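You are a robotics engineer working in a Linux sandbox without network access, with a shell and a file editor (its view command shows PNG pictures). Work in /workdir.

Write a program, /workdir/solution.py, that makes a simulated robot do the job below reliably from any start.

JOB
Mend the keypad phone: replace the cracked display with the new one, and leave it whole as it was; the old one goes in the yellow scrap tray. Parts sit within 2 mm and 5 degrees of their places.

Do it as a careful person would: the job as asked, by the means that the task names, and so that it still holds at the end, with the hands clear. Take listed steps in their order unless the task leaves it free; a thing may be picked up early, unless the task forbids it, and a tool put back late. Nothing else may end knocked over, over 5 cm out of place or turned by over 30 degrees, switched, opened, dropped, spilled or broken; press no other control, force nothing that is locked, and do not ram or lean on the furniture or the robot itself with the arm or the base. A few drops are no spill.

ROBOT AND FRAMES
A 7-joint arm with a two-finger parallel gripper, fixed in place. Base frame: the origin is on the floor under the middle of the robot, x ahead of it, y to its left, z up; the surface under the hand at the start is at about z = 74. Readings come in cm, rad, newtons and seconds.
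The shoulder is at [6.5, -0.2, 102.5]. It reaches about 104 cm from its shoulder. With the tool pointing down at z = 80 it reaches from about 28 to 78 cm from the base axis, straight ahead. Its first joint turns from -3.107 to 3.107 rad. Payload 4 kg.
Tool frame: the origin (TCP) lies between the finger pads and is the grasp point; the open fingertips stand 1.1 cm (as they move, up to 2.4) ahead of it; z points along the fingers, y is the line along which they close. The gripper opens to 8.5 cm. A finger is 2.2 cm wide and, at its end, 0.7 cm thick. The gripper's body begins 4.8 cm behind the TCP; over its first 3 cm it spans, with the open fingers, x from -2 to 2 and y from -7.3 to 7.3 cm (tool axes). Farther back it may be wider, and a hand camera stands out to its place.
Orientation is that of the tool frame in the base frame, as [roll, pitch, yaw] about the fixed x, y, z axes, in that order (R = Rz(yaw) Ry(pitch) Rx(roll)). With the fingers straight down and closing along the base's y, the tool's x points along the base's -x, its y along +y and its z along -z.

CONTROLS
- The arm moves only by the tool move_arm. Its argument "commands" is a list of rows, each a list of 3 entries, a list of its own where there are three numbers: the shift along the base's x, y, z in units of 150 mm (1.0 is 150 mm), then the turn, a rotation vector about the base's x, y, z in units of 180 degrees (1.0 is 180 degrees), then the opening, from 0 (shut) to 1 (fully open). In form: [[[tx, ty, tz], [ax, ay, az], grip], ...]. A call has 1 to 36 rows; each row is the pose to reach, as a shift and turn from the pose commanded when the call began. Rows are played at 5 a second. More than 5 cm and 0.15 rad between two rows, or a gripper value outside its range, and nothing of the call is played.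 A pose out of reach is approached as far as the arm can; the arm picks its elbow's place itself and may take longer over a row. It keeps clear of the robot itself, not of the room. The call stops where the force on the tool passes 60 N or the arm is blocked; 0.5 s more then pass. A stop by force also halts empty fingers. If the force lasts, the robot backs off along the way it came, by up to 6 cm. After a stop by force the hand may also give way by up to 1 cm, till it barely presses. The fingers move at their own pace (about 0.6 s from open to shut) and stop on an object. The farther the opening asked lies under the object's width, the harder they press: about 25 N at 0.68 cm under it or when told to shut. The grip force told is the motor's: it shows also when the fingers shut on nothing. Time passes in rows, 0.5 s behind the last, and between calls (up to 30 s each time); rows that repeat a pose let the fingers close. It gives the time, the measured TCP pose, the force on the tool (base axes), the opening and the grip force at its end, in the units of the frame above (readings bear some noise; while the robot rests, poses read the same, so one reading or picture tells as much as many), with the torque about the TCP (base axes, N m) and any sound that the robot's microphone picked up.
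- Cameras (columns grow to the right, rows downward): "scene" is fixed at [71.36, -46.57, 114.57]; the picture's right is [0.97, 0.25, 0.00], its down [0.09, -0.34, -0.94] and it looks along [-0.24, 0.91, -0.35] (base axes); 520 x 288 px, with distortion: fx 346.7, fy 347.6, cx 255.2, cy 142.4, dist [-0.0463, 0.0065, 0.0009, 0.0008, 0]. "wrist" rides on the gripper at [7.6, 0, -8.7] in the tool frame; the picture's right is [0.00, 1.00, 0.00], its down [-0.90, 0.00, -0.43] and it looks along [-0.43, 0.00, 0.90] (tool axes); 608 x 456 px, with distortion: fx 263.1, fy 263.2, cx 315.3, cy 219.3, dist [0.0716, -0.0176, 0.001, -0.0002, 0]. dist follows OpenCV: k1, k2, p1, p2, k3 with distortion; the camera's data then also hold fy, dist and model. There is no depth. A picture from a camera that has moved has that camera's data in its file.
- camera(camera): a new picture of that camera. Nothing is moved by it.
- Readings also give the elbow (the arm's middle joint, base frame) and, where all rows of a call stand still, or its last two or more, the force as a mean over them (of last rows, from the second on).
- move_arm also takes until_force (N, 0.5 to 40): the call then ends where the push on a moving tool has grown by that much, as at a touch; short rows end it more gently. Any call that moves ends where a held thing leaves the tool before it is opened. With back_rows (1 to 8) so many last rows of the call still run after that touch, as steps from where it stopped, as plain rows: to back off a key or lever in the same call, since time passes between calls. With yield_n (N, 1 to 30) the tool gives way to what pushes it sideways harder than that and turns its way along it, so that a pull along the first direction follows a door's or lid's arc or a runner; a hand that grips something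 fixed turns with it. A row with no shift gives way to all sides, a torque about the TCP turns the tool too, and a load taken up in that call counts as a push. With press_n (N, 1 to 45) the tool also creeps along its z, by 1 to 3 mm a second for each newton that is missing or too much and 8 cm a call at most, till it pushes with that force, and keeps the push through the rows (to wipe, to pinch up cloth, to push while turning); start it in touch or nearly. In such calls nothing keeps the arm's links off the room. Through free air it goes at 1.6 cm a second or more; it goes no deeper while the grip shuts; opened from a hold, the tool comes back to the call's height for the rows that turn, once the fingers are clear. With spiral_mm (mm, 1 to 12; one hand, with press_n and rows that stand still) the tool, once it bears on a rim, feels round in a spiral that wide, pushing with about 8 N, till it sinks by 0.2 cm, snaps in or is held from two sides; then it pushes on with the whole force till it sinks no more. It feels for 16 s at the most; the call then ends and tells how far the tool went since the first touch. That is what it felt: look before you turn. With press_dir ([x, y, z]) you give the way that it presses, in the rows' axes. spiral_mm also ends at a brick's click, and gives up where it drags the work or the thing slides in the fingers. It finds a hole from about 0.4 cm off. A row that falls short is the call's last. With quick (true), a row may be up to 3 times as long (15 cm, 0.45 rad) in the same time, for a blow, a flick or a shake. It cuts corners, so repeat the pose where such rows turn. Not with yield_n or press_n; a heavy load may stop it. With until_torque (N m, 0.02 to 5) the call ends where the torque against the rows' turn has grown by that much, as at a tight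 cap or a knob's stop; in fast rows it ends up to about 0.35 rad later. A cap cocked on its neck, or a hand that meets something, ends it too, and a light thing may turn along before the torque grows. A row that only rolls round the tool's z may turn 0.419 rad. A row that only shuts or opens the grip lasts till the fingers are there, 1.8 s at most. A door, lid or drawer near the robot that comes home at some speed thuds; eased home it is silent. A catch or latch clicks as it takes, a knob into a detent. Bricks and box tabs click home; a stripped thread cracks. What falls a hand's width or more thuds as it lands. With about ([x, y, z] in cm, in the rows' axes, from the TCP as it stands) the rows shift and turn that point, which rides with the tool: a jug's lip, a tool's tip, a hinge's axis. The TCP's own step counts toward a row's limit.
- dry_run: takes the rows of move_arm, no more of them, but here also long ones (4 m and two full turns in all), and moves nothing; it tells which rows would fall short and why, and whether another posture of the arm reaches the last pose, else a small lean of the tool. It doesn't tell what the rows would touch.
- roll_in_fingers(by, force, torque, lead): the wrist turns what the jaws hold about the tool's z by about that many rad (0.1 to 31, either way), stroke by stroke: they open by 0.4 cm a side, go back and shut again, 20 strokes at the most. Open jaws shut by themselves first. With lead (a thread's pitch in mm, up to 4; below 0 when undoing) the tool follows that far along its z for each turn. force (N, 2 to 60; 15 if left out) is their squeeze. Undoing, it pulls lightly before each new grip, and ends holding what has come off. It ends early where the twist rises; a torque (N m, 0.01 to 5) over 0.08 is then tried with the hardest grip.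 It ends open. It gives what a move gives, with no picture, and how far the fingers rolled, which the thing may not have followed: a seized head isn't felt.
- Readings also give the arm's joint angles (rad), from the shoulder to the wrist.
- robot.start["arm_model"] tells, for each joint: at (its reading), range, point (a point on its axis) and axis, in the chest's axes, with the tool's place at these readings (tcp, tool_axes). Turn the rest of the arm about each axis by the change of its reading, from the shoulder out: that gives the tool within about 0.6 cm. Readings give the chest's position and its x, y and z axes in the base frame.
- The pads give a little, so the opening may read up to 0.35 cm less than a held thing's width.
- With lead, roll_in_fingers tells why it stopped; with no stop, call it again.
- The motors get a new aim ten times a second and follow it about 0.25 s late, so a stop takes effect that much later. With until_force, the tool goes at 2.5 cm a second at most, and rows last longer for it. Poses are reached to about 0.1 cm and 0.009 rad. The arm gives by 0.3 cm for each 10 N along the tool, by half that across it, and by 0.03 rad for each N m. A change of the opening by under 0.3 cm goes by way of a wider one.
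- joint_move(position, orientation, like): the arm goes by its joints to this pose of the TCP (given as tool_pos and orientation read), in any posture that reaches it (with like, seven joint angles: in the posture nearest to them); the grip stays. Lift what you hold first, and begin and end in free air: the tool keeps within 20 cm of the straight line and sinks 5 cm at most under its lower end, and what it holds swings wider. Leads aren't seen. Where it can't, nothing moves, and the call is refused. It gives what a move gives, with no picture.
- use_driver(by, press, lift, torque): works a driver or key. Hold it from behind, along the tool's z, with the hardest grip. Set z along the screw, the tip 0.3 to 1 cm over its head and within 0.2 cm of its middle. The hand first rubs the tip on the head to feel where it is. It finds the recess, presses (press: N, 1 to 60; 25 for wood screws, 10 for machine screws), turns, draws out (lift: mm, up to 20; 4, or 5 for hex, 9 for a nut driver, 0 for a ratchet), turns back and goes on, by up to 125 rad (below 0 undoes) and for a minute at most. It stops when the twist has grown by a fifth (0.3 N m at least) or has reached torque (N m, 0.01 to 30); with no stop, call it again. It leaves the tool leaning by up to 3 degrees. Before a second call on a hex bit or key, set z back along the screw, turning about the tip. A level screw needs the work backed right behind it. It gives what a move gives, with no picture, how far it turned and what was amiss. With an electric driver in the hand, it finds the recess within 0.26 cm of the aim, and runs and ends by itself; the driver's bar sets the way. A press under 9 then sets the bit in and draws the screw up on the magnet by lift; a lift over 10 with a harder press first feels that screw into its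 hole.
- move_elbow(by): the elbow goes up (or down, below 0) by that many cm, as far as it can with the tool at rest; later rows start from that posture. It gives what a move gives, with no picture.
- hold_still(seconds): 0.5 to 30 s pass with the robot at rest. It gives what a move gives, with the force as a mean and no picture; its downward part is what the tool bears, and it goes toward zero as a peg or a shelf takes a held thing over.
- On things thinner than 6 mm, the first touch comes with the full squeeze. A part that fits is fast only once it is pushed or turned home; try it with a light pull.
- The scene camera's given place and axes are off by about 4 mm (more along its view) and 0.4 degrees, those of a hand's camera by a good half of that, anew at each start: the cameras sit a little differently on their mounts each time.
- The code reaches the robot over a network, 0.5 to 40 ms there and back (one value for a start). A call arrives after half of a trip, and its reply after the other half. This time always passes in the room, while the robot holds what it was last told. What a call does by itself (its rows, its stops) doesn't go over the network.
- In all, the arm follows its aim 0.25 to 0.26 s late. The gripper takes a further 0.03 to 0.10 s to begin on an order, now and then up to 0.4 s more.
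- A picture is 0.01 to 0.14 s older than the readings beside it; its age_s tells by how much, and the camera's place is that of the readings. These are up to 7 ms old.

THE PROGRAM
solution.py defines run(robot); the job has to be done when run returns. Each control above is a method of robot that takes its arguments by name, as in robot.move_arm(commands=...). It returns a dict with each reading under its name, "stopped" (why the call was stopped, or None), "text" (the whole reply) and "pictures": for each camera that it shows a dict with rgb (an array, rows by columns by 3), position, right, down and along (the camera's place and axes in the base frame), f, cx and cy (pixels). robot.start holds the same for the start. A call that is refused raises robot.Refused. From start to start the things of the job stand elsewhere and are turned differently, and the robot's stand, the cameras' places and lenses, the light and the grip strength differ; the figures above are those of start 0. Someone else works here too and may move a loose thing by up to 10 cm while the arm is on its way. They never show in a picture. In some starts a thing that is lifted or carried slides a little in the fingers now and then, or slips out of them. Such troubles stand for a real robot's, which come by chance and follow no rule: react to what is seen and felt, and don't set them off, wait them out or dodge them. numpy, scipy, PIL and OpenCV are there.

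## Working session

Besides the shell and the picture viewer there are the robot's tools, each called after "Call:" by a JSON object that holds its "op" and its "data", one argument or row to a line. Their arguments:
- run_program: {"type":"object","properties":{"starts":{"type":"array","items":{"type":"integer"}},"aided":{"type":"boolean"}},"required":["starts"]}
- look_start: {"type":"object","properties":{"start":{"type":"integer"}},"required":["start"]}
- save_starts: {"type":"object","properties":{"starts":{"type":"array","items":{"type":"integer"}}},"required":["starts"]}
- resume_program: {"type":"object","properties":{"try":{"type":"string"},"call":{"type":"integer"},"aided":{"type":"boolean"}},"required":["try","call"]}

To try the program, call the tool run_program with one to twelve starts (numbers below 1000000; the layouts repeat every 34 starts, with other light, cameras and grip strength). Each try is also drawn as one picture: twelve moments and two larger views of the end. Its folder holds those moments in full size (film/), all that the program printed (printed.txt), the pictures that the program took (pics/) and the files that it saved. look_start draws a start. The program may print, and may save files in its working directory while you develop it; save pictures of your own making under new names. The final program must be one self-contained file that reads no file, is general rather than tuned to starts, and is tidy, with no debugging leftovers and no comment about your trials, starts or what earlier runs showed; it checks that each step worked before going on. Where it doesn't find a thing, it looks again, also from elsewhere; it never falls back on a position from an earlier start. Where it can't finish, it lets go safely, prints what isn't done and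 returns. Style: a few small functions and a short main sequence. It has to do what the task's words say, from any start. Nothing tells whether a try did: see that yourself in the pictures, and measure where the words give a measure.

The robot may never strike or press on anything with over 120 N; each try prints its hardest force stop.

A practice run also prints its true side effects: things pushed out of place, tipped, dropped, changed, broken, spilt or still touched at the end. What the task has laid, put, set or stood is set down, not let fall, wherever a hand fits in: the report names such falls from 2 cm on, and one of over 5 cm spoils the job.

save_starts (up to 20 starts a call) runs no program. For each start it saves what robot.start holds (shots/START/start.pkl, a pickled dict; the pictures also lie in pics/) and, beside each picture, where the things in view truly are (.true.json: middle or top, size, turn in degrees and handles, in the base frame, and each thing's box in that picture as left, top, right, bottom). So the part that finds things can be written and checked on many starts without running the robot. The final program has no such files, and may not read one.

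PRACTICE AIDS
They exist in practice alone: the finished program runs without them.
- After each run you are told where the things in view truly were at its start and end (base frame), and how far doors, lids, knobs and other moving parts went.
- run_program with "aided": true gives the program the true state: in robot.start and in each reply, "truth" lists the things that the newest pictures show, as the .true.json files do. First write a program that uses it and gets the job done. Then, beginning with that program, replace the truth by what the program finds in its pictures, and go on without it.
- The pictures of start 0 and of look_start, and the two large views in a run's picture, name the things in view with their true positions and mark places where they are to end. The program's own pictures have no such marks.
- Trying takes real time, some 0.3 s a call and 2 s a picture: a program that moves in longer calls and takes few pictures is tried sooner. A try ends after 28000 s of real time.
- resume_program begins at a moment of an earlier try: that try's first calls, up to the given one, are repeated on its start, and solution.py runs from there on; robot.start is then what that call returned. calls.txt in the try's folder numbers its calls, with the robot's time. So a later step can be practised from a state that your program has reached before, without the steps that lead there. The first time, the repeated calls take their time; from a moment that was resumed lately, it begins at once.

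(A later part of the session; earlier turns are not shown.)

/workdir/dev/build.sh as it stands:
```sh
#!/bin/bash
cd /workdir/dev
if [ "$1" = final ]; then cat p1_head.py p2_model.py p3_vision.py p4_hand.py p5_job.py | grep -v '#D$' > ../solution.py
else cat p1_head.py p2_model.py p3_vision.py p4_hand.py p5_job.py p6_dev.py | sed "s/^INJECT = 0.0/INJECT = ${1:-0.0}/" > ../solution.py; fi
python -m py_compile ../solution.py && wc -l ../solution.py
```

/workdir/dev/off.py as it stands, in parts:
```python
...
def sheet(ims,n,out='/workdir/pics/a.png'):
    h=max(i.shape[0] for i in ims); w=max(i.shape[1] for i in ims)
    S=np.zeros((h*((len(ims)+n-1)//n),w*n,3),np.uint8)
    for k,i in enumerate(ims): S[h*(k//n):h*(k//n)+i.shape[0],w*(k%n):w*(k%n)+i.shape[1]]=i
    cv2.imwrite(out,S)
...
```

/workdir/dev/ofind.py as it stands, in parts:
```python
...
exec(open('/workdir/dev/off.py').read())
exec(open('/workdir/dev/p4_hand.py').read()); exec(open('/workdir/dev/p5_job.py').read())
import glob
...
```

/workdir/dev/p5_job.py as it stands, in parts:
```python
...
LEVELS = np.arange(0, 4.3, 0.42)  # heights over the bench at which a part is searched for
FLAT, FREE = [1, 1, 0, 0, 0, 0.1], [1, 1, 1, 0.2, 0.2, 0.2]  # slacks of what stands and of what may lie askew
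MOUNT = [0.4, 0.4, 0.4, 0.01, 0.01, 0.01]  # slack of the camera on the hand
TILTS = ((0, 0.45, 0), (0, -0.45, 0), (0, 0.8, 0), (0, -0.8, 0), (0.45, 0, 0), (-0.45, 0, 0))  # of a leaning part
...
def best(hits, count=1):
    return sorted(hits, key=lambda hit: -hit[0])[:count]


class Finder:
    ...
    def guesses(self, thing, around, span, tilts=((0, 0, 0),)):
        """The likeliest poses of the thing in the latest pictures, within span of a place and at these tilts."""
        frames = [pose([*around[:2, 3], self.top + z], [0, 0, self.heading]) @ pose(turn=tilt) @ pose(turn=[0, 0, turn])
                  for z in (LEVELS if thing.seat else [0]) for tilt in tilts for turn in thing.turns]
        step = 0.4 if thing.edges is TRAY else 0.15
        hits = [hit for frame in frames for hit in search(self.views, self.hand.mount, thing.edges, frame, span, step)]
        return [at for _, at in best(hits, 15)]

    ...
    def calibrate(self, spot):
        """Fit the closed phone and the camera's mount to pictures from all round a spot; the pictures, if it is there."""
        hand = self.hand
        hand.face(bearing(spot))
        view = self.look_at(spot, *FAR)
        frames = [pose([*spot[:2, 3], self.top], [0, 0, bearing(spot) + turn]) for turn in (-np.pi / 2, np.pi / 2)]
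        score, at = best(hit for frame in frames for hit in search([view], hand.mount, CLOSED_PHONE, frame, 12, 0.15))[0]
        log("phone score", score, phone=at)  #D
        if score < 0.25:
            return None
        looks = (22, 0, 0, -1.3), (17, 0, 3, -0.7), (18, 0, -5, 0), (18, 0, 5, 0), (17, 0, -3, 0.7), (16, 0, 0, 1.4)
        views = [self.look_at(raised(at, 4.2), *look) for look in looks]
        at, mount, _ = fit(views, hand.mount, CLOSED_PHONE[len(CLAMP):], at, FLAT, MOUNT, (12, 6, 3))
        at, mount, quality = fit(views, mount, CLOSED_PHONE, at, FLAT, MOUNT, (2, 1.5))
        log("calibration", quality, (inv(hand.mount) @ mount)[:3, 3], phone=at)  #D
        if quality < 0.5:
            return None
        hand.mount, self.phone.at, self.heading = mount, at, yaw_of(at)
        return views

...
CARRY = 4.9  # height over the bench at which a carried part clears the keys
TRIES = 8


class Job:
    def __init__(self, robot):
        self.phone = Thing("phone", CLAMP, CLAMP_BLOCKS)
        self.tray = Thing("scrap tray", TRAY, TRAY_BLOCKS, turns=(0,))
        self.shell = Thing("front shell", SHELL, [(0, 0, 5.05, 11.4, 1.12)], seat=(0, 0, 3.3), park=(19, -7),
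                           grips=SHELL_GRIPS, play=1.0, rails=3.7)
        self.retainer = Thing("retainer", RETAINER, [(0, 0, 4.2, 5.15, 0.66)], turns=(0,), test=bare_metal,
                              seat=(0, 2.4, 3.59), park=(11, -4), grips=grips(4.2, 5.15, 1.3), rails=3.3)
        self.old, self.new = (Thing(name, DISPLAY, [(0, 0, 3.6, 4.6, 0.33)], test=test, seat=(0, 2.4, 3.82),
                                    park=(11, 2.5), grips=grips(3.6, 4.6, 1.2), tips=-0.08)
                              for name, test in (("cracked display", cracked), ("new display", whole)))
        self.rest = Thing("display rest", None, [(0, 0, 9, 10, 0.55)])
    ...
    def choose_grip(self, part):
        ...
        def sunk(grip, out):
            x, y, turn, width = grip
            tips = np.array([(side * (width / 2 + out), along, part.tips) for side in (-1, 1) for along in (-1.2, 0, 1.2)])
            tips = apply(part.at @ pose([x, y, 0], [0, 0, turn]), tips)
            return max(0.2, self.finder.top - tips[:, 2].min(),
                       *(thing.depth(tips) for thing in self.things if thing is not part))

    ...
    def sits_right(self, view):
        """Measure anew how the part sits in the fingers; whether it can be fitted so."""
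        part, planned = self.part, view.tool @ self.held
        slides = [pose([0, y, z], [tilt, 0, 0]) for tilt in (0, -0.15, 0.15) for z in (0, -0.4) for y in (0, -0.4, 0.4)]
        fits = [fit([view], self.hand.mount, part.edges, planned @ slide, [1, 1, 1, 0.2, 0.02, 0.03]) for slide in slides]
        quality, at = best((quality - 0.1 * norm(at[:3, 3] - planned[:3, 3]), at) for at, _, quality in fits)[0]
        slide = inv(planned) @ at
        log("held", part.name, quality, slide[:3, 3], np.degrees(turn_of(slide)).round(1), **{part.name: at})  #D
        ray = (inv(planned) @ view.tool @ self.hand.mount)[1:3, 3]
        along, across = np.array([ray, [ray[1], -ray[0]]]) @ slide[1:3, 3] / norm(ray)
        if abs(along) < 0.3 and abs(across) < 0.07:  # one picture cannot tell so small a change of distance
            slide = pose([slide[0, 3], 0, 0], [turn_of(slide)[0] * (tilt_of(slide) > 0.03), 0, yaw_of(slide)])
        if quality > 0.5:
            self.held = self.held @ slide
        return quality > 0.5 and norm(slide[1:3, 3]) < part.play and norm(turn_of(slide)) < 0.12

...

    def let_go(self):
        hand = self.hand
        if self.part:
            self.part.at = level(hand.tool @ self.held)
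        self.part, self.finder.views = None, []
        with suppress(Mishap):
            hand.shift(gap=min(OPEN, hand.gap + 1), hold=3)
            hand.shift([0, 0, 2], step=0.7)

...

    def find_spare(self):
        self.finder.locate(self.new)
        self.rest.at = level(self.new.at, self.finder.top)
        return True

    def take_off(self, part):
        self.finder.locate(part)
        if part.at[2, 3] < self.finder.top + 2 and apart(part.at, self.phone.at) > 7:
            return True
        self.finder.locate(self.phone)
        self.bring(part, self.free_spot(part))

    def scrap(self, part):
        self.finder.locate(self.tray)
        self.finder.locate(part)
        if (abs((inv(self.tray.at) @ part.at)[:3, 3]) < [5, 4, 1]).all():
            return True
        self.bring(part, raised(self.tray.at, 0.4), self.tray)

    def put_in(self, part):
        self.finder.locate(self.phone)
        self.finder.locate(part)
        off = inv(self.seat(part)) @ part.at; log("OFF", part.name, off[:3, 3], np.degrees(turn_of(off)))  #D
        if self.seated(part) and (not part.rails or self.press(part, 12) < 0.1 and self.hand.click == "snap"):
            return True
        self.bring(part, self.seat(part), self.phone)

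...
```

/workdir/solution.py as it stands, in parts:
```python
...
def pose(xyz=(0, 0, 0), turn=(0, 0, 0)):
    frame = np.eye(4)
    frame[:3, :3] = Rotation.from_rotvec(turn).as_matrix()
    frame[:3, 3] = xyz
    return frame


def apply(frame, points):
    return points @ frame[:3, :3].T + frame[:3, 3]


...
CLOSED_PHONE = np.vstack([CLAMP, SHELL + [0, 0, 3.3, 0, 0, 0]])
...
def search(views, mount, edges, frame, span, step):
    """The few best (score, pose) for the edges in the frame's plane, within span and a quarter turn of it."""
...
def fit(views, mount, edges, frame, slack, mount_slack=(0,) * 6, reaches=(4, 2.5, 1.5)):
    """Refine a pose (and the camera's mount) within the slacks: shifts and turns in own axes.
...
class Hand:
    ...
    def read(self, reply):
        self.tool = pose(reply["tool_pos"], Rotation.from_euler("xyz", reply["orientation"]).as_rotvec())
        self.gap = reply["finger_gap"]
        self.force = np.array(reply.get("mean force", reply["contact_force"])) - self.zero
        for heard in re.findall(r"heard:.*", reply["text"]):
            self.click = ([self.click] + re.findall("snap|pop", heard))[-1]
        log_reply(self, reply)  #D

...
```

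```bash
cd /workdir; cp -r dev/p*.py dev/bak/ 2>/dev/null; python - <<'EOF'
import re
p='dev/p5_job.py'
s=open(p).read()
def rep(a,b):
    global s
    assert s.count(a)==1,(a,s.count(a))
    s=s.replace(a,b)
rep('''        frames = [pose([*around[:2, 3], self.top + z], [0, 0, self.heading]) @ pose(turn=tilt) @ pose(turn=[0, 0, turn])
                  for z in (LEVELS if thing.seat else [0]) for tilt in tilts for turn in thing.turns]
''','''        base = pose([*around[:2, 3], self.top], [0, 0, self.heading])
        frames = [base @ pose([0, 0, z], tilt) @ pose(turn=[0, 0, turn])
                  for z in (LEVELS if thing.seat else [0]) for tilt in tilts for turn in thing.turns]
''')
rep('''        """Fit the closed phone and the camera's mount to pictures from all round a spot; the pictures, if it is there."""
''','''        """Fit the closed phone and the camera's mount to pictures from all round a spot; these, if it is there."""
''')
rep('''        score, at = best(hit for frame in frames for hit in search([view], hand.mount, CLOSED_PHONE, frame, 12, 0.15))[0]
''','''        hits = [hit for frame in frames for hit in search([view], hand.mount, CLOSED_PHONE, frame, 12, 0.15)]
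        score, at = best(hits)[0]
''')
rep('''TRIES = 8
''','''TRIES = 8  # rounds of looking and acting that a step is given
''')
rep('''class Job:
    def __init__''','''class Job:
    """The things on the bench, the ways to handle them, and the steps of the repair."""

    def __init__''')
rep('''            tips = np.array([(side * (width / 2 + out), along, part.tips) for side in (-1, 1) for along in (-1.2, 0, 1.2)])
            tips = apply(part.at @ pose([x, y, 0], [0, 0, turn]), tips)
''','''            tips = [(side * (width / 2 + out), along, part.tips) for side in (-1, 1) for along in (-1.2, 0, 1.2)]
            tips = apply(part.at @ pose([x, y, 0], [0, 0, turn]), np.array(tips))
''')
rep('''        fits = [fit([view], self.hand.mount, part.edges, planned @ slide, [1, 1, 1, 0.2, 0.02, 0.03]) for slide in slides]
''','''        fits = [fit([view], self.hand.mount, part.edges, planned @ slide, PINCHED) for slide in slides]
''')
rep('''MOUNT = [0.4''','''PINCHED = [1, 1, 1, 0.2, 0.02, 0.03]  # slack of what the fingers hold
MOUNT = [0.4''')
rep('''    def find_spare(self):
''','''    def find_spare(self):
        """Find the new display, and with it the rest that it lies on."""
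''')
rep('''    def take_off(self, part):
''','''    def take_off(self, part):
        """Done once the part is seen lying on the bench."""
''')
rep('''    def scrap(self, part):
''','''    def scrap(self, part):
        """Done once the part is seen lying in the tray."""
''')
rep('''    def put_in(self, part):
''','''    def put_in(self, part):
        """Done once the part is seen in its seat; one with clips has also to be felt flush and heard to snap."""
''')
rep('''    def let_go(self):
''','''    def let_go(self):
        """Open the fingers a little, and rise."""
''')
s=s.rstrip('\n')+'\n'
open(p,'w').write(s)
EOF
bash dev/build.sh final; awk 'length>120{print FILENAME": "FNR": "length}' solution.py; python -m pyflakes solution.py 2>&1 | head; grep -n 'log\b\|log(\|log_\|inject\|DEV' solution.py; grep -n -B3 -A3 '^# ------' solution.py | head -80
```

```text
815 ../solution.py
python3.13: No module named pyflakes
18-from scipy.spatial.transform import Rotation
19-
20-
21:# ---------------------------------------------------------------- geometry
22-
23-def pose(xyz=(0, 0, 0), turn=(0, 0, 0)):
24-    frame = np.eye(4)
--
56-    return norm(a[:2, 3] - b[:2, 3])
57-
58-
59:# ---------------------------------------------------------------- the things
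60-
61-LIGHT, RED, YELLOW, EITHER = range(4)  # what rises across an edge; EITHER: light rises or falls
62-
--
120-SHELL_GRIPS = [(0, y, 0, 5.05) for y in (0, -2.5, 2.5)] + [(0, -0.17, turn, 1.12) for turn in (np.pi / 2, -np.pi / 2)]
121-
122-
123:# ---------------------------------------------------------------- vision
124-
125-def camera_pose(picture):
126-    frame = pose(picture["position"])
--
293-    return *unpack(values), (borne.mean() + min(side.mean() for side in sides if len(side) > 5)) / 2
294-
295-
296:# ---------------------------------------------------------------- the hand
297-
298-OPEN = 8.5
299-GRIP = pose(turn=np.array([1, 1, 0]) * np.pi / np.sqrt(2))  # the tool's axes in a gripped part's frame
--
444-                  like=[heading, 0.6, 0, 1.5, 0, 1.1, 0])
445-
446-
447:# ---------------------------------------------------------------- finding things
448-
449-NEAR, FAR = (17, 0), (27, 0.25)  # distance and lean of the camera's looks
450-STEREO = ((0.4, -3), (0, 3))  # further lean and sidestep of the two pictures of a look
--
567-                                                raised(self.phone.at, rise), FLAT, MOUNT, (2, 1.5))
568-
569-
570:# ---------------------------------------------------------------- the job
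571-
572-CARRY = 4.9  # height over the bench at which a carried part clears the keys
573-TRIES = 8  # rounds of looking and acting that a step is given
```

```bash
cd /workdir; python - <<'EOF'
import ast,collections
src=open('solution.py').read()
t=ast.parse(src)
used=collections.Counter()
for n in ast.walk(t):
    if isinstance(n,ast.Name) and isinstance(n.ctx,ast.Load): used[n.id]+=1
    if isinstance(n,ast.Attribute) and isinstance(n.ctx,ast.Load): used[n.attr]+=1
defs=set()
for n in ast.walk(t):
    if isinstance(n,(ast.FunctionDef,ast.ClassDef)): defs.add(n.name)
    if isinstance(n,ast.Name) and isinstance(n.ctx,ast.Store): defs.add(n.id)
    if isinstance(n,ast.Attribute) and isinstance(n.ctx,ast.Store): defs.add(n.attr)
    if isinstance(n,ast.alias): defs.add(n.asname or n.name)
    if isinstance(n,ast.arg): defs.add(n.arg)
print([d for d in defs if not used[d]])
EOF
cp solution.py dev/bak/final_a.py
```

```text
['__post_init__', 'run', '_', '__init__']
```

Call:
{"op": "run_program", "data": {
  "starts": [100,101,102,103,104,105,106,107,108,109,110,111]
}}

```text
start 100: the program ran to its end; ended at 404 s after 345 calls; force stops 0; side effects: none; picture: runs/021_start100/film.png
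truly, at the start (base frame, cm): new display middle [26.0, 53.0, 75.5], turned -62.0 degrees; phone keypad middle [41.9, 47.5, 78.1], turned -45.0 degrees; red front shell middle [43.8, 49.5, 77.9], turned -45.0 degrees; cracked display middle [45.5, 51.2, 78.0], turned -45.0 degrees; scrap top [71.4, 21.9, 74.4], turned -45.0 degrees; clamped keypad phone middle [43.8, 49.4, 76.0], turned -45.0 degrees; display rest middle [26.0, 53.0, 74.6], turned -62.0 degrees
truly, at the end (base frame, cm): new display middle [45.5, 51.2, 78.0], turned -45.0 degrees; phone keypad middle [41.9, 47.5, 78.1], turned -45.0 degrees; red front shell middle [43.8, 49.5, 77.9], turned -45.0 degrees; cracked display middle [71.3, 21.9, 74.6], turned -45.0 degrees; scrap top [71.4, 21.9, 74.4], turned -45.0 degrees; clamped keypad phone middle [43.8, 49.4, 76.0], turned -45.0 degrees; display rest middle [26.0, 53.0, 74.6], turned -62.0 degrees; repair leaflet middle [68.7, 59.0, 87.3], turned -52.0 degrees; purple test plug middle [19.0, 63.4, 74.5], turned 45.0 degrees; blue test plug middle [16.0, 61.5, 74.6], turned 45.0 degrees; yellow test plug middle [13.9, 58.6, 74.6], turned 45.0 degrees; test speaker middle [20.5, 76.4, 78.5], turned -45.0 degrees; yellow scrap tray middle [71.4, 21.9, 75.2], turned -45.0 degrees; stock carton of fuses middle [51.1, 91.0, 77.3], turned -41.0 degrees
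The phone is mended.

start 101: the program ran to its end; ended at 564 s after 477 calls; force stops 0; side effects: none; picture: runs/021_start101/film.png
truly, at the start (base frame, cm): new display middle [36.8, 53.3, 75.5], turned -37.0 degrees; phone keypad middle [38.3, 36.9, 78.1], turned -45.0 degrees; red front shell middle [40.3, 38.9, 77.9], turned -45.0 degrees; cracked display middle [42.0, 40.6, 78.0], turned -45.0 degrees; scrap top [67.9, 11.3, 74.4], turned -45.0 degrees; yellow test plug middle [10.4, 48.0, 74.6], turned 45.0 degrees; blue test plug middle [12.5, 50.8, 74.6], turned 45.0 degrees; purple test plug middle [15.5, 52.8, 74.5], turned 45.0 degrees; test speaker middle [17.0, 65.8, 78.5], turned -45.0 degrees; display rest middle [36.8, 53.3, 74.6], turned -37.0 degrees; clamped keypad phone middle [40.2, 38.8, 76.0], turned -45.0 degrees
truly, at the end (base frame, cm): new display middle [41.9, 40.6, 78.0], turned -45.0 degrees; phone keypad middle [38.3, 36.9, 78.1], turned -45.0 degrees; red front shell middle [40.3, 38.9, 77.9], turned -45.0 degrees; cracked display middle [67.9, 11.3, 74.6], turned -45.0 degrees; scrap top [67.9, 11.3, 74.4], turned -45.0 degrees; clamped keypad phone middle [40.2, 38.8, 76.0], turned -45.0 degrees; display rest middle [36.7, 53.3, 74.6], turned -38.0 degrees; repair leaflet middle [65.3, 50.7, 87.3], turned -44.0 degrees; purple test plug middle [15.5, 52.8, 74.5], turned 45.0 degrees; blue test plug middle [12.5, 50.8, 74.6], turned 45.0 degrees; yellow test plug middle [10.4, 48.0, 74.6], turned 45.0 degrees; test speaker middle [17.0, 65.8, 78.5], turned -45.0 degrees; yellow scrap tray middle [67.9, 11.3, 75.2], turned -45.0 degrees; stock carton of fuses middle [47.6, 80.4, 77.3],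 turned -41.0 degrees
Mishap: the hand was stopped in row 4: the held thing left the tool
Mishap: the new display has moved
The phone is mended.

start 102: the program ran to its end; ended at 458 s after 388 calls; force stops 0; side effects: none; picture: runs/021_start102/film.png
truly, at the start (base frame, cm): new display middle [33.3, 52.7, 75.5], turned -62.0 degrees; phone keypad middle [41.9, 40.5, 78.1], turned -45.0 degrees; red front shell middle [43.8, 42.4, 77.9], turned -45.0 degrees; cracked display middle [45.5, 44.1, 78.0], turned -45.0 degrees; scrap top [71.4, 14.9, 74.4], turned -45.0 degrees; clamped keypad phone middle [43.8, 42.4, 76.0], turned -45.0 degrees; display rest middle [33.3, 52.7, 74.6], turned -62.0 degrees; yellow test plug middle [13.9, 51.6, 74.6], turned 45.0 degrees; purple test plug middle [19.0, 56.4, 74.5], turned 45.0 degrees; blue test plug middle [16.0, 54.4, 74.6], turned 45.0 degrees
truly, at the end (base frame, cm): new display middle [45.5, 44.1, 78.0], turned -45.0 degrees; phone keypad middle [41.9, 40.5, 78.1], turned -45.0 degrees; red front shell middle [43.8, 42.4, 77.9], turned -45.0 degrees; cracked display middle [71.2, 14.9, 74.6], turned -45.0 degrees; scrap top [71.4, 14.9, 74.4], turned -45.0 degrees; clamped keypad phone middle [43.8, 42.4, 76.0], turned -45.0 degrees; display rest middle [33.3, 52.7, 74.6], turned -62.0 degrees; repair leaflet middle [75.4, 48.3, 87.3], turned -45.0 degrees; purple test plug middle [19.0, 56.4, 74.5], turned 45.0 degrees; blue test plug middle [16.0, 54.4, 74.6], turned 45.0 degrees; yellow test plug middle [13.9, 51.6, 74.6], turned 45.0 degrees; test speaker middle [20.5, 69.3, 78.5], turned -45.0 degrees; stock carton of wick middle [55.8, 79.3, 78.2], turned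 -47.0 degrees; yellow scrap tray middle [71.4, 14.9, 75.2], turned -45.0 degrees; stock carton of fuses middle [51.1, 83.9, 77.3], turned -41.0 degrees
Mishap: nothing took the hand's push
The phone is mended.

start 103: the program ran to its end; ended at 438 s after 369 calls; force stops 0; side effects: none; picture: runs/021_start103/film.png
truly, at the start (base frame, cm): new display middle [28.5, 66.9, 75.5], turned -34.0 degrees; phone keypad middle [38.3, 58.1, 78.1], turned -45.0 degrees; red front shell middle [40.3, 60.1, 77.9], turned -45.0 degrees; cracked display middle [42.0, 61.8, 78.0], turned -45.0 degrees; scrap top [67.9, 32.5, 74.4], turned -45.0 degrees
truly, at the end (base frame, cm): new display middle [42.0, 61.8, 78.0], turned -45.0 degrees; phone keypad middle [38.3, 58.1, 78.1], turned -45.0 degrees; red front shell middle [40.3, 60.1, 77.9], turned -45.0 degrees; cracked display middle [67.8, 32.6, 74.6], turned -45.0 degrees; scrap top [67.9, 32.5, 74.4], turned -45.0 degrees; clamped keypad phone middle [40.2, 60.0, 76.0], turned -45.0 degrees; display rest middle [28.5, 66.9, 74.6], turned -34.0 degrees; repair leaflet middle [61.8, 67.5, 87.3], turned -47.0 degrees; purple test plug middle [15.5, 74.0, 74.5], turned 45.0 degrees; blue test plug middle [12.5, 72.1, 74.6], turned 45.0 degrees; yellow test plug middle [10.4, 69.2, 74.6], turned 45.0 degrees; test speaker middle [17.0, 87.0, 78.5], turned -45.0 degrees; yellow scrap tray middle [67.9, 32.5, 75.2], turned -45.0 degrees
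The phone is mended.

start 104: the program ran to its end; ended at 393 s after 334 calls; force stops 0; side effects: none; picture: runs/021_start104/film.png
truly, at the start (base frame, cm): new display middle [26.4, 61.3, 75.5], turned -75.0 degrees; phone keypad middle [38.3, 51.1, 78.1], turned -45.0 degrees; red front shell middle [40.3, 53.0, 77.9], turned -45.0 degrees; cracked display middle [42.0, 54.7, 78.0], turned -45.0 degrees; scrap top [67.9, 25.5, 74.4], turned -45.0 degrees; yellow scrap tray middle [67.9, 25.5, 75.2], turned -45.0 degrees
truly, at the end (base frame, cm): new display middle [42.0, 54.7, 78.0], turned -45.0 degrees; phone keypad middle [38.3, 51.1, 78.1], turned -45.0 degrees; display retainer middle [42.0, 54.7, 77.9], turned -45.0 degrees; red front shell middle [40.3, 53.0, 77.9], turned -45.0 degrees; cracked display middle [67.9, 25.4, 74.6], turned -45.0 degrees; scrap top [67.8, 25.5, 74.4], turned -45.0 degrees; clamped keypad phone middle [40.2, 53.0, 76.0], turned -45.0 degrees; display rest middle [26.4, 61.3, 74.6], turned -75.0 degrees; repair leaflet middle [68.4, 56.0, 87.3], turned -46.0 degrees; purple test plug middle [15.5, 67.0, 74.5], turned 45.0 degrees; blue test plug middle [12.5, 65.0, 74.6], turned 45.0 degrees; yellow test plug middle [10.4, 62.2, 74.6], turned 45.0 degrees; test speaker middle [17.0, 79.9, 78.5], turned -45.0 degrees; stock carton of wick middle [52.2, 89.9, 78.2], turned -47.0 degrees; yellow scrap tray middle [67.8, 25.5, 75.2], turned -45.0 degrees; stock carton of fuses middle [47.6, 94.5, 77.3], turned -41.0 degrees
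The phone is mended.

start 105: the program ran to its end; ended at 445 s after 378 calls; force stops 0; side effects: none; picture: runs/021_start105/film.png
truly, at the start (base frame, cm): new display middle [35.1, 68.9, 75.5], turned -43.0 degrees; phone keypad middle [41.9, 47.5, 78.1], turned -45.0 degrees; red front shell middle [43.8, 49.5, 77.9], turned -45.0 degrees; cracked display middle [45.5, 51.2, 78.0], turned -45.0 degrees; scrap top [71.4, 21.9, 74.4], turned -45.0 degrees; yellow test plug middle [13.9, 58.6, 74.6], turned 45.0 degrees; blue test plug middle [16.0, 61.5, 74.6], turned 45.0 degrees; purple test plug middle [19.0, 63.4, 74.5], turned 45.0 degrees; test speaker middle [20.5, 76.4, 78.5], turned -45.0 degrees
truly, at the end (base frame, cm): new display middle [45.5, 51.2, 78.0], turned -45.0 degrees; phone keypad middle [41.9, 47.5, 78.1], turned -45.0 degrees; display retainer middle [45.5, 51.2, 77.9], turned -45.0 degrees; red front shell middle [43.8, 49.5, 77.9], turned -45.0 degrees; cracked display middle [71.3, 22.1, 74.6], turned -45.0 degrees; scrap top [71.5, 21.9, 74.4], turned -45.0 degrees; clamped keypad phone middle [43.8, 49.4, 76.0], turned -45.0 degrees; display rest middle [35.1, 68.9, 74.6], turned -43.0 degrees; repair leaflet middle [72.7, 53.8, 87.3], turned -44.0 degrees; purple test plug middle [19.0, 63.4, 74.5], turned 45.0 degrees; blue test plug middle [16.0, 61.5, 74.6], turned 45.0 degrees; yellow test plug middle [13.9, 58.6, 74.6], turned 45.0 degrees; test speaker middle [20.5, 76.4, 78.5], turned -45.0 degrees; stock carton of wick middle [55.8, 86.3, 78.2], turned -47.0 degrees; yellow scrap tray middle [71.5, 21.9, 75.2], turned -45.0 degrees; stock carton of fuses middle [51.1, 91.0, 77.3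], turned -41.0 degrees
The phone is mended.

start 106: the program ran to its end; ended at 450 s after 374 calls; force stops 0; side effects: none; picture: runs/021_start106/film.png
truly, at the start (base frame, cm): new display middle [32.3, 73.3, 75.5], turned -62.0 degrees; phone keypad middle [41.9, 54.6, 78.1], turned -45.0 degrees; red front shell middle [43.8, 56.6, 77.9], turned -45.0 degrees; cracked display middle [45.5, 58.3, 78.0], turned -45.0 degrees; scrap top [71.4, 29.0, 74.4], turned -45.0 degrees; clamped keypad phone middle [43.8, 56.5, 76.0], turned -45.0 degrees; yellow test plug middle [13.9, 65.7, 74.6], turned 45.0 degrees; blue test plug middle [16.1, 68.5, 74.6], turned 45.0 degrees; purple test plug middle [19.0, 70.5, 74.5], turned 45.0 degrees
truly, at the end (base frame, cm): new display middle [45.5, 58.3, 78.0], turned -45.0 degrees; phone keypad middle [41.9, 54.6, 78.1], turned -45.0 degrees; display retainer middle [45.5, 58.3, 77.9], turned -45.0 degrees; red front shell middle [43.8, 56.6, 77.9], turned -45.0 degrees; cracked display middle [71.6, 28.9, 74.6], turned -45.0 degrees; scrap top [71.4, 29.0, 74.4], turned -45.0 degrees; clamped keypad phone middle [43.8, 56.5, 76.0], turned -45.0 degrees; display rest middle [32.3, 73.3, 74.6], turned -62.0 degrees; repair leaflet middle [73.3, 56.0, 87.3], turned -45.0 degrees; purple test plug middle [19.0, 70.5, 74.5], turned 45.0 degrees; blue test plug middle [16.1, 68.5, 74.6], turned 45.0 degrees; yellow test plug middle [13.9, 65.7, 74.6], turned 45.0 degrees; test speaker middle [20.5, 83.4, 78.5], turned -45.0 degrees; stock carton of wick middle [55.8, 93.4, 78.2], turned -47.0 degrees; yellow scrap tray middle [71.4, 29.0, 75.2], turned -45.0 degrees; stock carton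 of fuses middle [51.1, 98.1, 77.3], turned -41.0 degrees
The phone is mended.

start 107: the program ran to its end; ended at 422 s after 353 calls; force stops 0; side effects: none; picture: runs/021_start107/film.png
truly, at the start (base frame, cm): new display middle [18.5, 47.0, 75.5], turned -78.0 degrees; phone keypad middle [34.8, 40.4, 78.1], turned -45.0 degrees; red front shell middle [36.8, 42.4, 77.9], turned -45.0 degrees; cracked display middle [38.5, 44.1, 78.0], turned -45.0 degrees; scrap top [64.3, 14.8, 74.4], turned -45.0 degrees; yellow scrap tray middle [64.3, 14.8, 75.2], turned -45.0 degrees
truly, at the end (base frame, cm): new display middle [38.4, 44.2, 78.0], turned -45.0 degrees; phone keypad middle [34.8, 40.5, 78.1], turned -45.0 degrees; red front shell middle [36.8, 42.4, 77.9], turned -45.0 degrees; cracked display middle [64.6, 14.9, 74.6], turned -45.0 degrees; scrap top [64.3, 14.8, 74.4], turned -45.0 degrees; clamped keypad phone middle [36.7, 42.4, 76.0], turned -45.0 degrees; display rest middle [18.5, 47.0, 74.6], turned -78.0 degrees; repair leaflet middle [65.8, 48.3, 87.3], turned -38.0 degrees; purple test plug middle [12.0, 56.4, 74.5], turned 45.0 degrees; blue test plug middle [9.0, 54.4, 74.6], turned 45.0 degrees; yellow test plug middle [6.9, 51.5, 74.6], turned 45.0 degrees; test speaker middle [13.4, 69.3, 78.5], turned -45.0 degrees; stock carton of wick middle [48.7, 79.3, 78.2], turned -47.0 degrees; yellow scrap tray middle [64.3, 14.8, 75.2], turned -45.0 degrees; stock carton of fuses middle [44.1, 83.9, 77.3], turned -41.0 degrees
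The phone is mended.

start 108: the program ran to its end; ended at 409 s after 351 calls; force stops 0; side effects: none; picture: runs/021_start108/film.png
truly, at the start (base frame, cm): new display middle [24.9, 59.3, 75.5], turned -32.0 degrees; phone keypad middle [34.8, 40.4, 78.1], turned -45.0 degrees; display retainer middle [38.5, 44.1, 77.9], turned -45.0 degrees; red front shell middle [36.8, 42.4, 77.9], turned -45.0 degrees; cracked display middle [38.5, 44.1, 78.0], turned -45.0 degrees; scrap top [64.3, 14.8, 74.4], turned -45.0 degrees; yellow scrap tray middle [64.3, 14.8, 75.2], turned -45.0 degrees
truly, at the end (base frame, cm): new display middle [38.4, 44.1, 78.0], turned -45.0 degrees; phone keypad middle [34.8, 40.4, 78.1], turned -45.0 degrees; red front shell middle [36.8, 42.4, 77.9], turned -45.0 degrees; cracked display middle [64.5, 14.8, 74.6], turned -45.0 degrees; scrap top [64.3, 14.8, 74.4], turned -45.0 degrees; clamped keypad phone middle [36.7, 42.4, 76.0], turned -45.0 degrees; repair leaflet middle [62.0, 45.9, 87.3], turned -43.0 degrees; display rest middle [24.9, 59.3, 74.6], turned -32.0 degrees; purple test plug middle [12.0, 56.4, 74.5], turned 45.0 degrees; blue test plug middle [9.0, 54.4, 74.6], turned 45.0 degrees; yellow test plug middle [6.9, 51.5, 74.6], turned 45.0 degrees; test speaker middle [13.4, 69.3, 78.5], turned -45.0 degrees; stock carton of wick middle [48.7, 79.3, 78.2], turned -47.0 degrees; yellow scrap tray middle [64.3, 14.8, 75.2], turned -45.0 degrees; stock carton of fuses middle [44.1, 83.9, 77.3], turned -41.0 degrees
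The phone is mended.

start 109: the program ran to its end; ended at 461 s after 389 calls; force stops 0; side effects: none; picture: runs/021_start109/film.png
truly, at the start (base frame, cm): new display middle [22.9, 51.9, 75.5], turned -33.0 degrees; phone keypad middle [34.8, 40.5, 78.1], turned -45.0 degrees; display retainer middle [38.5, 44.1, 77.9], turned -45.0 degrees; red front shell middle [36.8, 42.4, 77.9], turned -45.0 degrees; cracked display middle [38.5, 44.1, 78.0], turned -45.0 degrees; scrap top [64.3, 14.9, 74.4], turned -45.0 degrees; repair leaflet middle [67.0, 41.6, 87.3], turned -44.0 degrees; yellow scrap tray middle [64.3, 14.9, 75.2], turned -45.0 degrees; clamped keypad phone middle [36.7, 42.4, 76.0], turned -45.0 degrees
truly, at the end (base frame, cm): new display middle [38.5, 44.1, 78.0], turned -45.0 degrees; phone keypad middle [34.8, 40.5, 78.1], turned -45.0 degrees; red front shell middle [36.8, 42.4, 77.9], turned -45.0 degrees; cracked display middle [64.3, 15.0, 74.6], turned -45.0 degrees; scrap top [64.4, 14.9, 74.4], turned -45.0 degrees; clamped keypad phone middle [36.7, 42.4, 76.0], turned -45.0 degrees; display rest middle [22.9, 51.9, 74.6], turned -33.0 degrees; repair leaflet middle [67.0, 41.6, 87.3], turned -44.0 degrees; purple test plug middle [11.9, 56.4, 74.5], turned 45.0 degrees; blue test plug middle [9.0, 54.4, 74.6], turned 45.0 degrees; yellow test plug middle [6.8, 51.5, 74.6], turned 45.0 degrees; test speaker middle [13.4, 69.3, 78.5], turned -45.0 degrees; stock carton of wick middle [48.7, 79.3, 78.2], turned -47.0 degrees; yellow scrap tray middle [64.4, 14.9, 75.2], turned -45.0 degrees; stock carton of fuses middle [44.0, 83.9, 77.3], turned -41.0 degrees
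The phone is mended.

start 110: the program ran to its end; ended at 484 s after 400 calls; force stops 0; side effects: none; picture: runs/021_start110/film.png
truly, at the start (base frame, cm): new display middle [22.8, 65.9, 75.5], turned -56.0 degrees; phone keypad middle [38.3, 58.1, 78.1], turned -45.0 degrees; red front shell middle [40.3, 60.1, 77.9], turned -45.0 degrees; cracked display middle [42.0, 61.8, 78.0], turned -45.0 degrees; scrap top [67.9, 32.5, 74.4], turned -45.0 degrees; yellow scrap tray middle [67.9, 32.5, 75.2], turned -45.0 degrees
truly, at the end (base frame, cm): new display middle [42.0, 61.8, 78.0], turned -45.0 degrees; phone keypad middle [38.3, 58.1, 78.1], turned -45.0 degrees; red front shell middle [40.3, 60.1, 77.9], turned -45.0 degrees; cracked display middle [67.9, 32.4, 74.6], turned -45.0 degrees; scrap top [67.8, 32.5, 74.4], turned -45.0 degrees; clamped keypad phone middle [40.2, 60.0, 76.0], turned -45.0 degrees; display rest middle [22.8, 65.9, 74.6], turned -56.0 degrees; repair leaflet middle [69.5, 66.8, 87.3], turned -44.0 degrees; purple test plug middle [15.5, 74.0, 74.5], turned 45.0 degrees; blue test plug middle [12.5, 72.1, 74.6], turned 45.0 degrees; yellow test plug middle [10.4, 69.2, 74.6], turned 45.0 degrees; test speaker middle [17.0, 87.0, 78.5], turned -45.0 degrees; stock carton of wick middle [52.2, 97.0, 78.2], turned -47.0 degrees; yellow scrap tray middle [67.8, 32.5, 75.2], turned -45.0 degrees; stock carton of fuses middle [47.6, 101.6, 77.3], turned -41.0 degrees
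Mishap: the hand was stopped in row 4: the held thing left the tool
Mishap: the cracked display has moved
The phone is mended.

start 111: the program ran to its end; ended at 488 s after 411 calls; force stops 0; side effects: none; picture: runs/021_start111/film.png
truly, at the start (base frame, cm): new display middle [34.7, 66.1, 75.5], turned -54.0 degrees; phone keypad middle [41.9, 47.5, 78.1], turned -45.0 degrees; display retainer middle [45.5, 51.2, 77.9], turned -45.0 degrees; red front shell middle [43.8, 49.5, 77.9], turned -45.0 degrees; cracked display middle [45.5, 51.2, 78.0], turned -45.0 degrees; scrap top [71.4, 21.9, 74.4], turned -45.0 degrees; yellow scrap tray middle [71.4, 21.9, 75.2], turned -45.0 degrees; clamped keypad phone middle [43.8, 49.4, 76.0], turned -45.0 degrees
truly, at the end (base frame, cm): new display middle [45.5, 51.2, 78.0], turned -45.0 degrees; phone keypad middle [41.9, 47.5, 78.1], turned -45.0 degrees; display retainer middle [45.5, 51.2, 77.9], turned -45.0 degrees; red front shell middle [43.8, 49.5, 77.9], turned -45.0 degrees; cracked display middle [71.3, 21.9, 74.6], turned -45.0 degrees; scrap top [71.3, 21.9, 74.4], turned -45.0 degrees; clamped keypad phone middle [43.8, 49.4, 76.0], turned -45.0 degrees; display rest middle [34.7, 66.1, 74.6], turned -54.0 degrees; repair leaflet middle [70.2, 57.4, 87.3], turned -37.0 degrees; purple test plug middle [19.0, 63.4, 74.5], turned 45.0 degrees; blue test plug middle [16.0, 61.5, 74.6], turned 45.0 degrees; yellow test plug middle [13.9, 58.6, 74.6], turned 45.0 degrees; test speaker middle [20.5, 76.4, 78.5], turned -45.0 degrees; yellow scrap tray middle [71.3, 21.9, 75.2], turned -45.0 degrees
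Mishap: the retainer has moved
The phone is mended.
```

View /workdir/runs/021_start102/film.png

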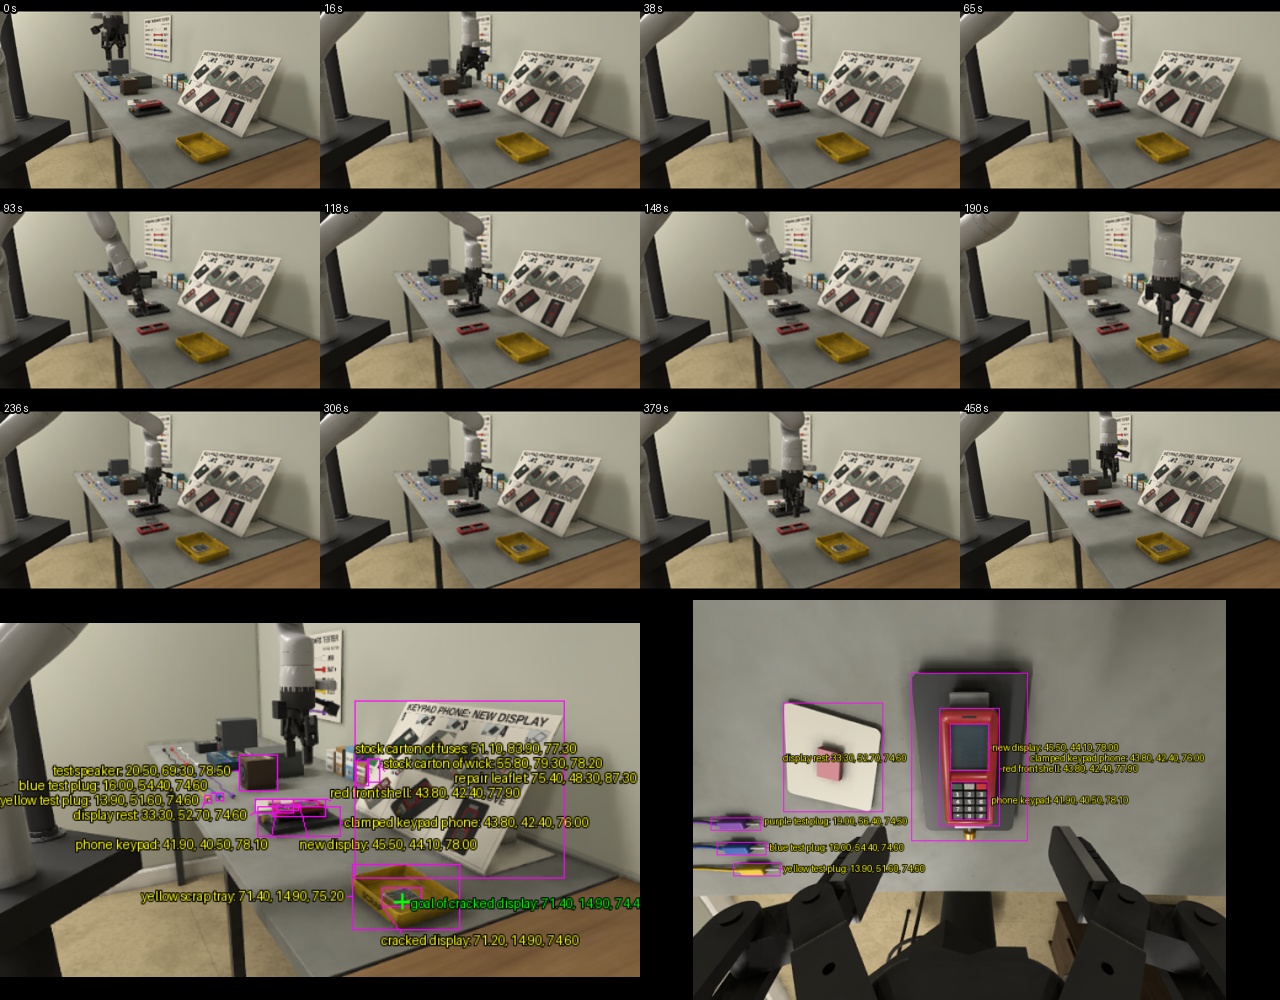

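```bash
cd /workdir; ls runs/021_start102 runs/021_start102/film; ls runs/021_start102/pics | wc -l; head -c 1500 runs/021_start102/calls.txt
```

```text
runs/021_start102:
calls.txt
film
film.png
pics
printed.txt
solution.py

runs/021_start102/film:
00_0s.png
01_16s.png
02_38s.png
03_65s.png
04_93s.png
05_118s.png
06_148s.png
07_190s.png
08_236s.png
09_306s.png
10_379s.png
11_458s.png
118
1 0.0 s camera
2 0.1 s camera
3 1.2 s move_arm
4 8.6 s joint_move
5 10.1 s move_arm
6 11.0 s move_arm
7 11.0 s camera
8 15.6 s move_arm
9 16.5 s move_arm
10 16.5 s camera
11 18.0 s move_arm
12 18.9 s move_arm
13 18.9 s camera
14 20.8 s move_arm
15 21.7 s move_arm
16 21.7 s camera
17 23.0 s move_arm
18 23.9 s move_arm
19 23.9 s camera
20 25.6 s move_arm
21 26.5 s move_arm
22 26.6 s camera
23 28.3 s move_arm
24 29.2 s move_arm
25 29.2 s camera
26 32.6 s move_arm
27 34.1 s move_arm
28 35.4 s move_arm
29 36.7 s move_arm
30 38.0 s move_arm
31 39.0 s move_arm
32 39.0 s camera
33 40.1 s move_arm
34 41.2 s move_arm
35 42.3 s move_arm
36 43.5 s move_arm
37 44.6 s move_arm
38 45.7 s move_arm
39 46.8 s move_arm
40 47.9 s move_arm
41 49.0 s move_arm
42 50.2 s move_arm
43 52.5 s move_arm
44 54.2 s move_arm
45 54.2 s camera
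46 55.5 s move_arm
47 56.5 s move_arm
48 56.5 s camera
49 59.6 s move_arm
50 60.6 s move_arm
51 60.6 s camera
52 61.9 s move_arm
53 62.8 s move_arm
54 62.8 s camera
55 64.5 s move_arm
56 65.4 s move_arm
57 67.0 s move_arm
58 67.9 s move_arm
59 67.9 s camera
60 71.0 s move_arm
61 72.3 s move_arm
62 73.7 s move_arm
63 75.6 s move_arm
64 77.3 s move_arm
65 78.0 s move_arm
66 79.7 s move_arm
67 81.0 s move_arm
68 87.9 s move_arm
69 89.5 s move_arm
70 90.6 s move_arm
71 91.7 s move_arm
72 93.2 s move_arm
73 94.1 s move_arm
74 94.1 s camera
75 95.5 s move_arm
76 96.4 s move_arm
77 96.4 s camera
78 99.1 s move_arm
79 100.8 s move_arm
80 100.8 s camera
81 102.1 s move_arm
82 10
```

```bash
cd /workdir; ls runs/021_start102/pics | grep png | tr '\n' ' '; cat > dev/sheet.py <<'EOF'
import sys,glob,cv2,numpy as np
d=sys.argv[1]; a,b=int(sys.argv[2]),int(sys.argv[3])
fs=sorted(glob.glob(d+'/pics/*wrist.png'))
fs=[f for f in fs if a<=int(f.split('/')[-1].split('_')[0])<=b]
ims=[]
for f in fs:
    im=cv2.imread(f)[60:380,110:510].copy()
    cv2.putText(im,f.split('/')[-1][:3],(5,20),0,0.7,(0,255,255),2); ims.append(im)
while len(ims)%4: ims.append(ims[0]*0)
cv2.imwrite('/workdir/dev/sheet.png',np.vstack([np.hstack(ims[i:i+4]) for i in range(0,len(ims),4)]))
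print(len(fs))
EOF
grep camera runs/021_start102/calls.txt | awk '{printf "%s:%s ",$1,$2}'
```

```text
000_scene.png 000_wrist.png 001_scene.png 002_scene.png 008_wrist.png 012_wrist.png 015_wrist.png 019_wrist.png 022_wrist.png 026_wrist.png 029_wrist.png 038_wrist.png 054_wrist.png 057_wrist.png 061_wrist.png 064_wrist.png 070_wrist.png 089_wrist.png 092_wrist.png 096_wrist.png 099_wrist.png 105_wrist.png 128_wrist.png 132_wrist.png 135_wrist.png 138_wrist.png 142_wrist.png 145_wrist.png 156_wrist.png 164_wrist.png 173_wrist.png 177_wrist.png 180_wrist.png 183_wrist.png 187_wrist.png 190_wrist.png 196_wrist.png 205_wrist.png 226_wrist.png 229_wrist.png 232_wrist.png 236_wrist.png 249_wrist.png 257_wrist.png 289_wrist.png 292_wrist.png 298_wrist.png 321_wrist.png 324_wrist.png 328_wrist.png 348_wrist.png 351_wrist.png 354_wrist.png 358_wrist.png 367_wrist.png 377_wrist.png 404_wrist.png 407_wrist.png 412_wrist.png 1:0.0 2:0.1 7:11.0 10:16.5 13:18.9 16:21.7 19:23.9 22:26.6 25:29.2 32:39.0 45:54.2 48:56.5 51:60.6 54:62.8 59:67.9 74:94.1 77:96.4 80:100.8 83:103.0 88:107.4 107:138.2 110:140.4 113:142.9 116:145.2 119:149.0 122:151.3 132:162.7 139:172.8 147:187.3 150:189.7 153:195.1 156:197.6 159:200.1 162:202.3 168:209.8 176:220.0 195:241.7 198:243.9 201:246.4 204:248.7 216:263.0 224:273.9 253:308.6 256:310.8 262:318.3 283:341.8 286:344.0 290:348.8 309:368.9 312:371.2 315:373.8 319:376.8 327:386.1 336:399.2 362:429.1 365:431.3 370:437.3 
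```

```bash
cd /workdir; python dev/sheet.py runs/021_start102 226 412; sed -n 220,292p runs/021_start102/calls.txt | awk '{printf "%s:%s%s ",$1,$2,($4=="camera"?"c":"")}'
```

```text
21
220:270.5 221:271.6 222:273.0 223:273.9 224:273.9c 225:276.0 226:277.4 227:278.7 228:280.0 229:281.3 230:282.6 231:283.9 232:285.1 233:286.2 234:287.3 235:288.4 236:289.5 237:290.6 238:291.8 239:292.9 240:294.0 241:295.1 242:296.2 243:297.5 244:298.9 245:300.2 246:301.5 247:302.8 248:304.3 249:305.4 250:306.1 251:307.6 252:308.6 253:308.6c 254:309.9 255:310.8 256:310.8c 257:313.0 258:314.8 259:316.1 260:317.4 261:318.3 262:318.3c 263:319.4 264:320.6 265:321.7 266:322.8 267:323.9 268:325.0 269:326.1 270:327.3 271:328.4 272:329.5 273:330.6 274:331.7 275:332.8 276:334.0 277:335.7 278:337.7 279:338.8 280:339.5 281:340.8 282:341.7 283:341.8c 284:343.1 285:344.0 286:344.0c 287:346.3 288:347.9 289:348.8 290:348.8c 291:349.9 292:351.0 
```

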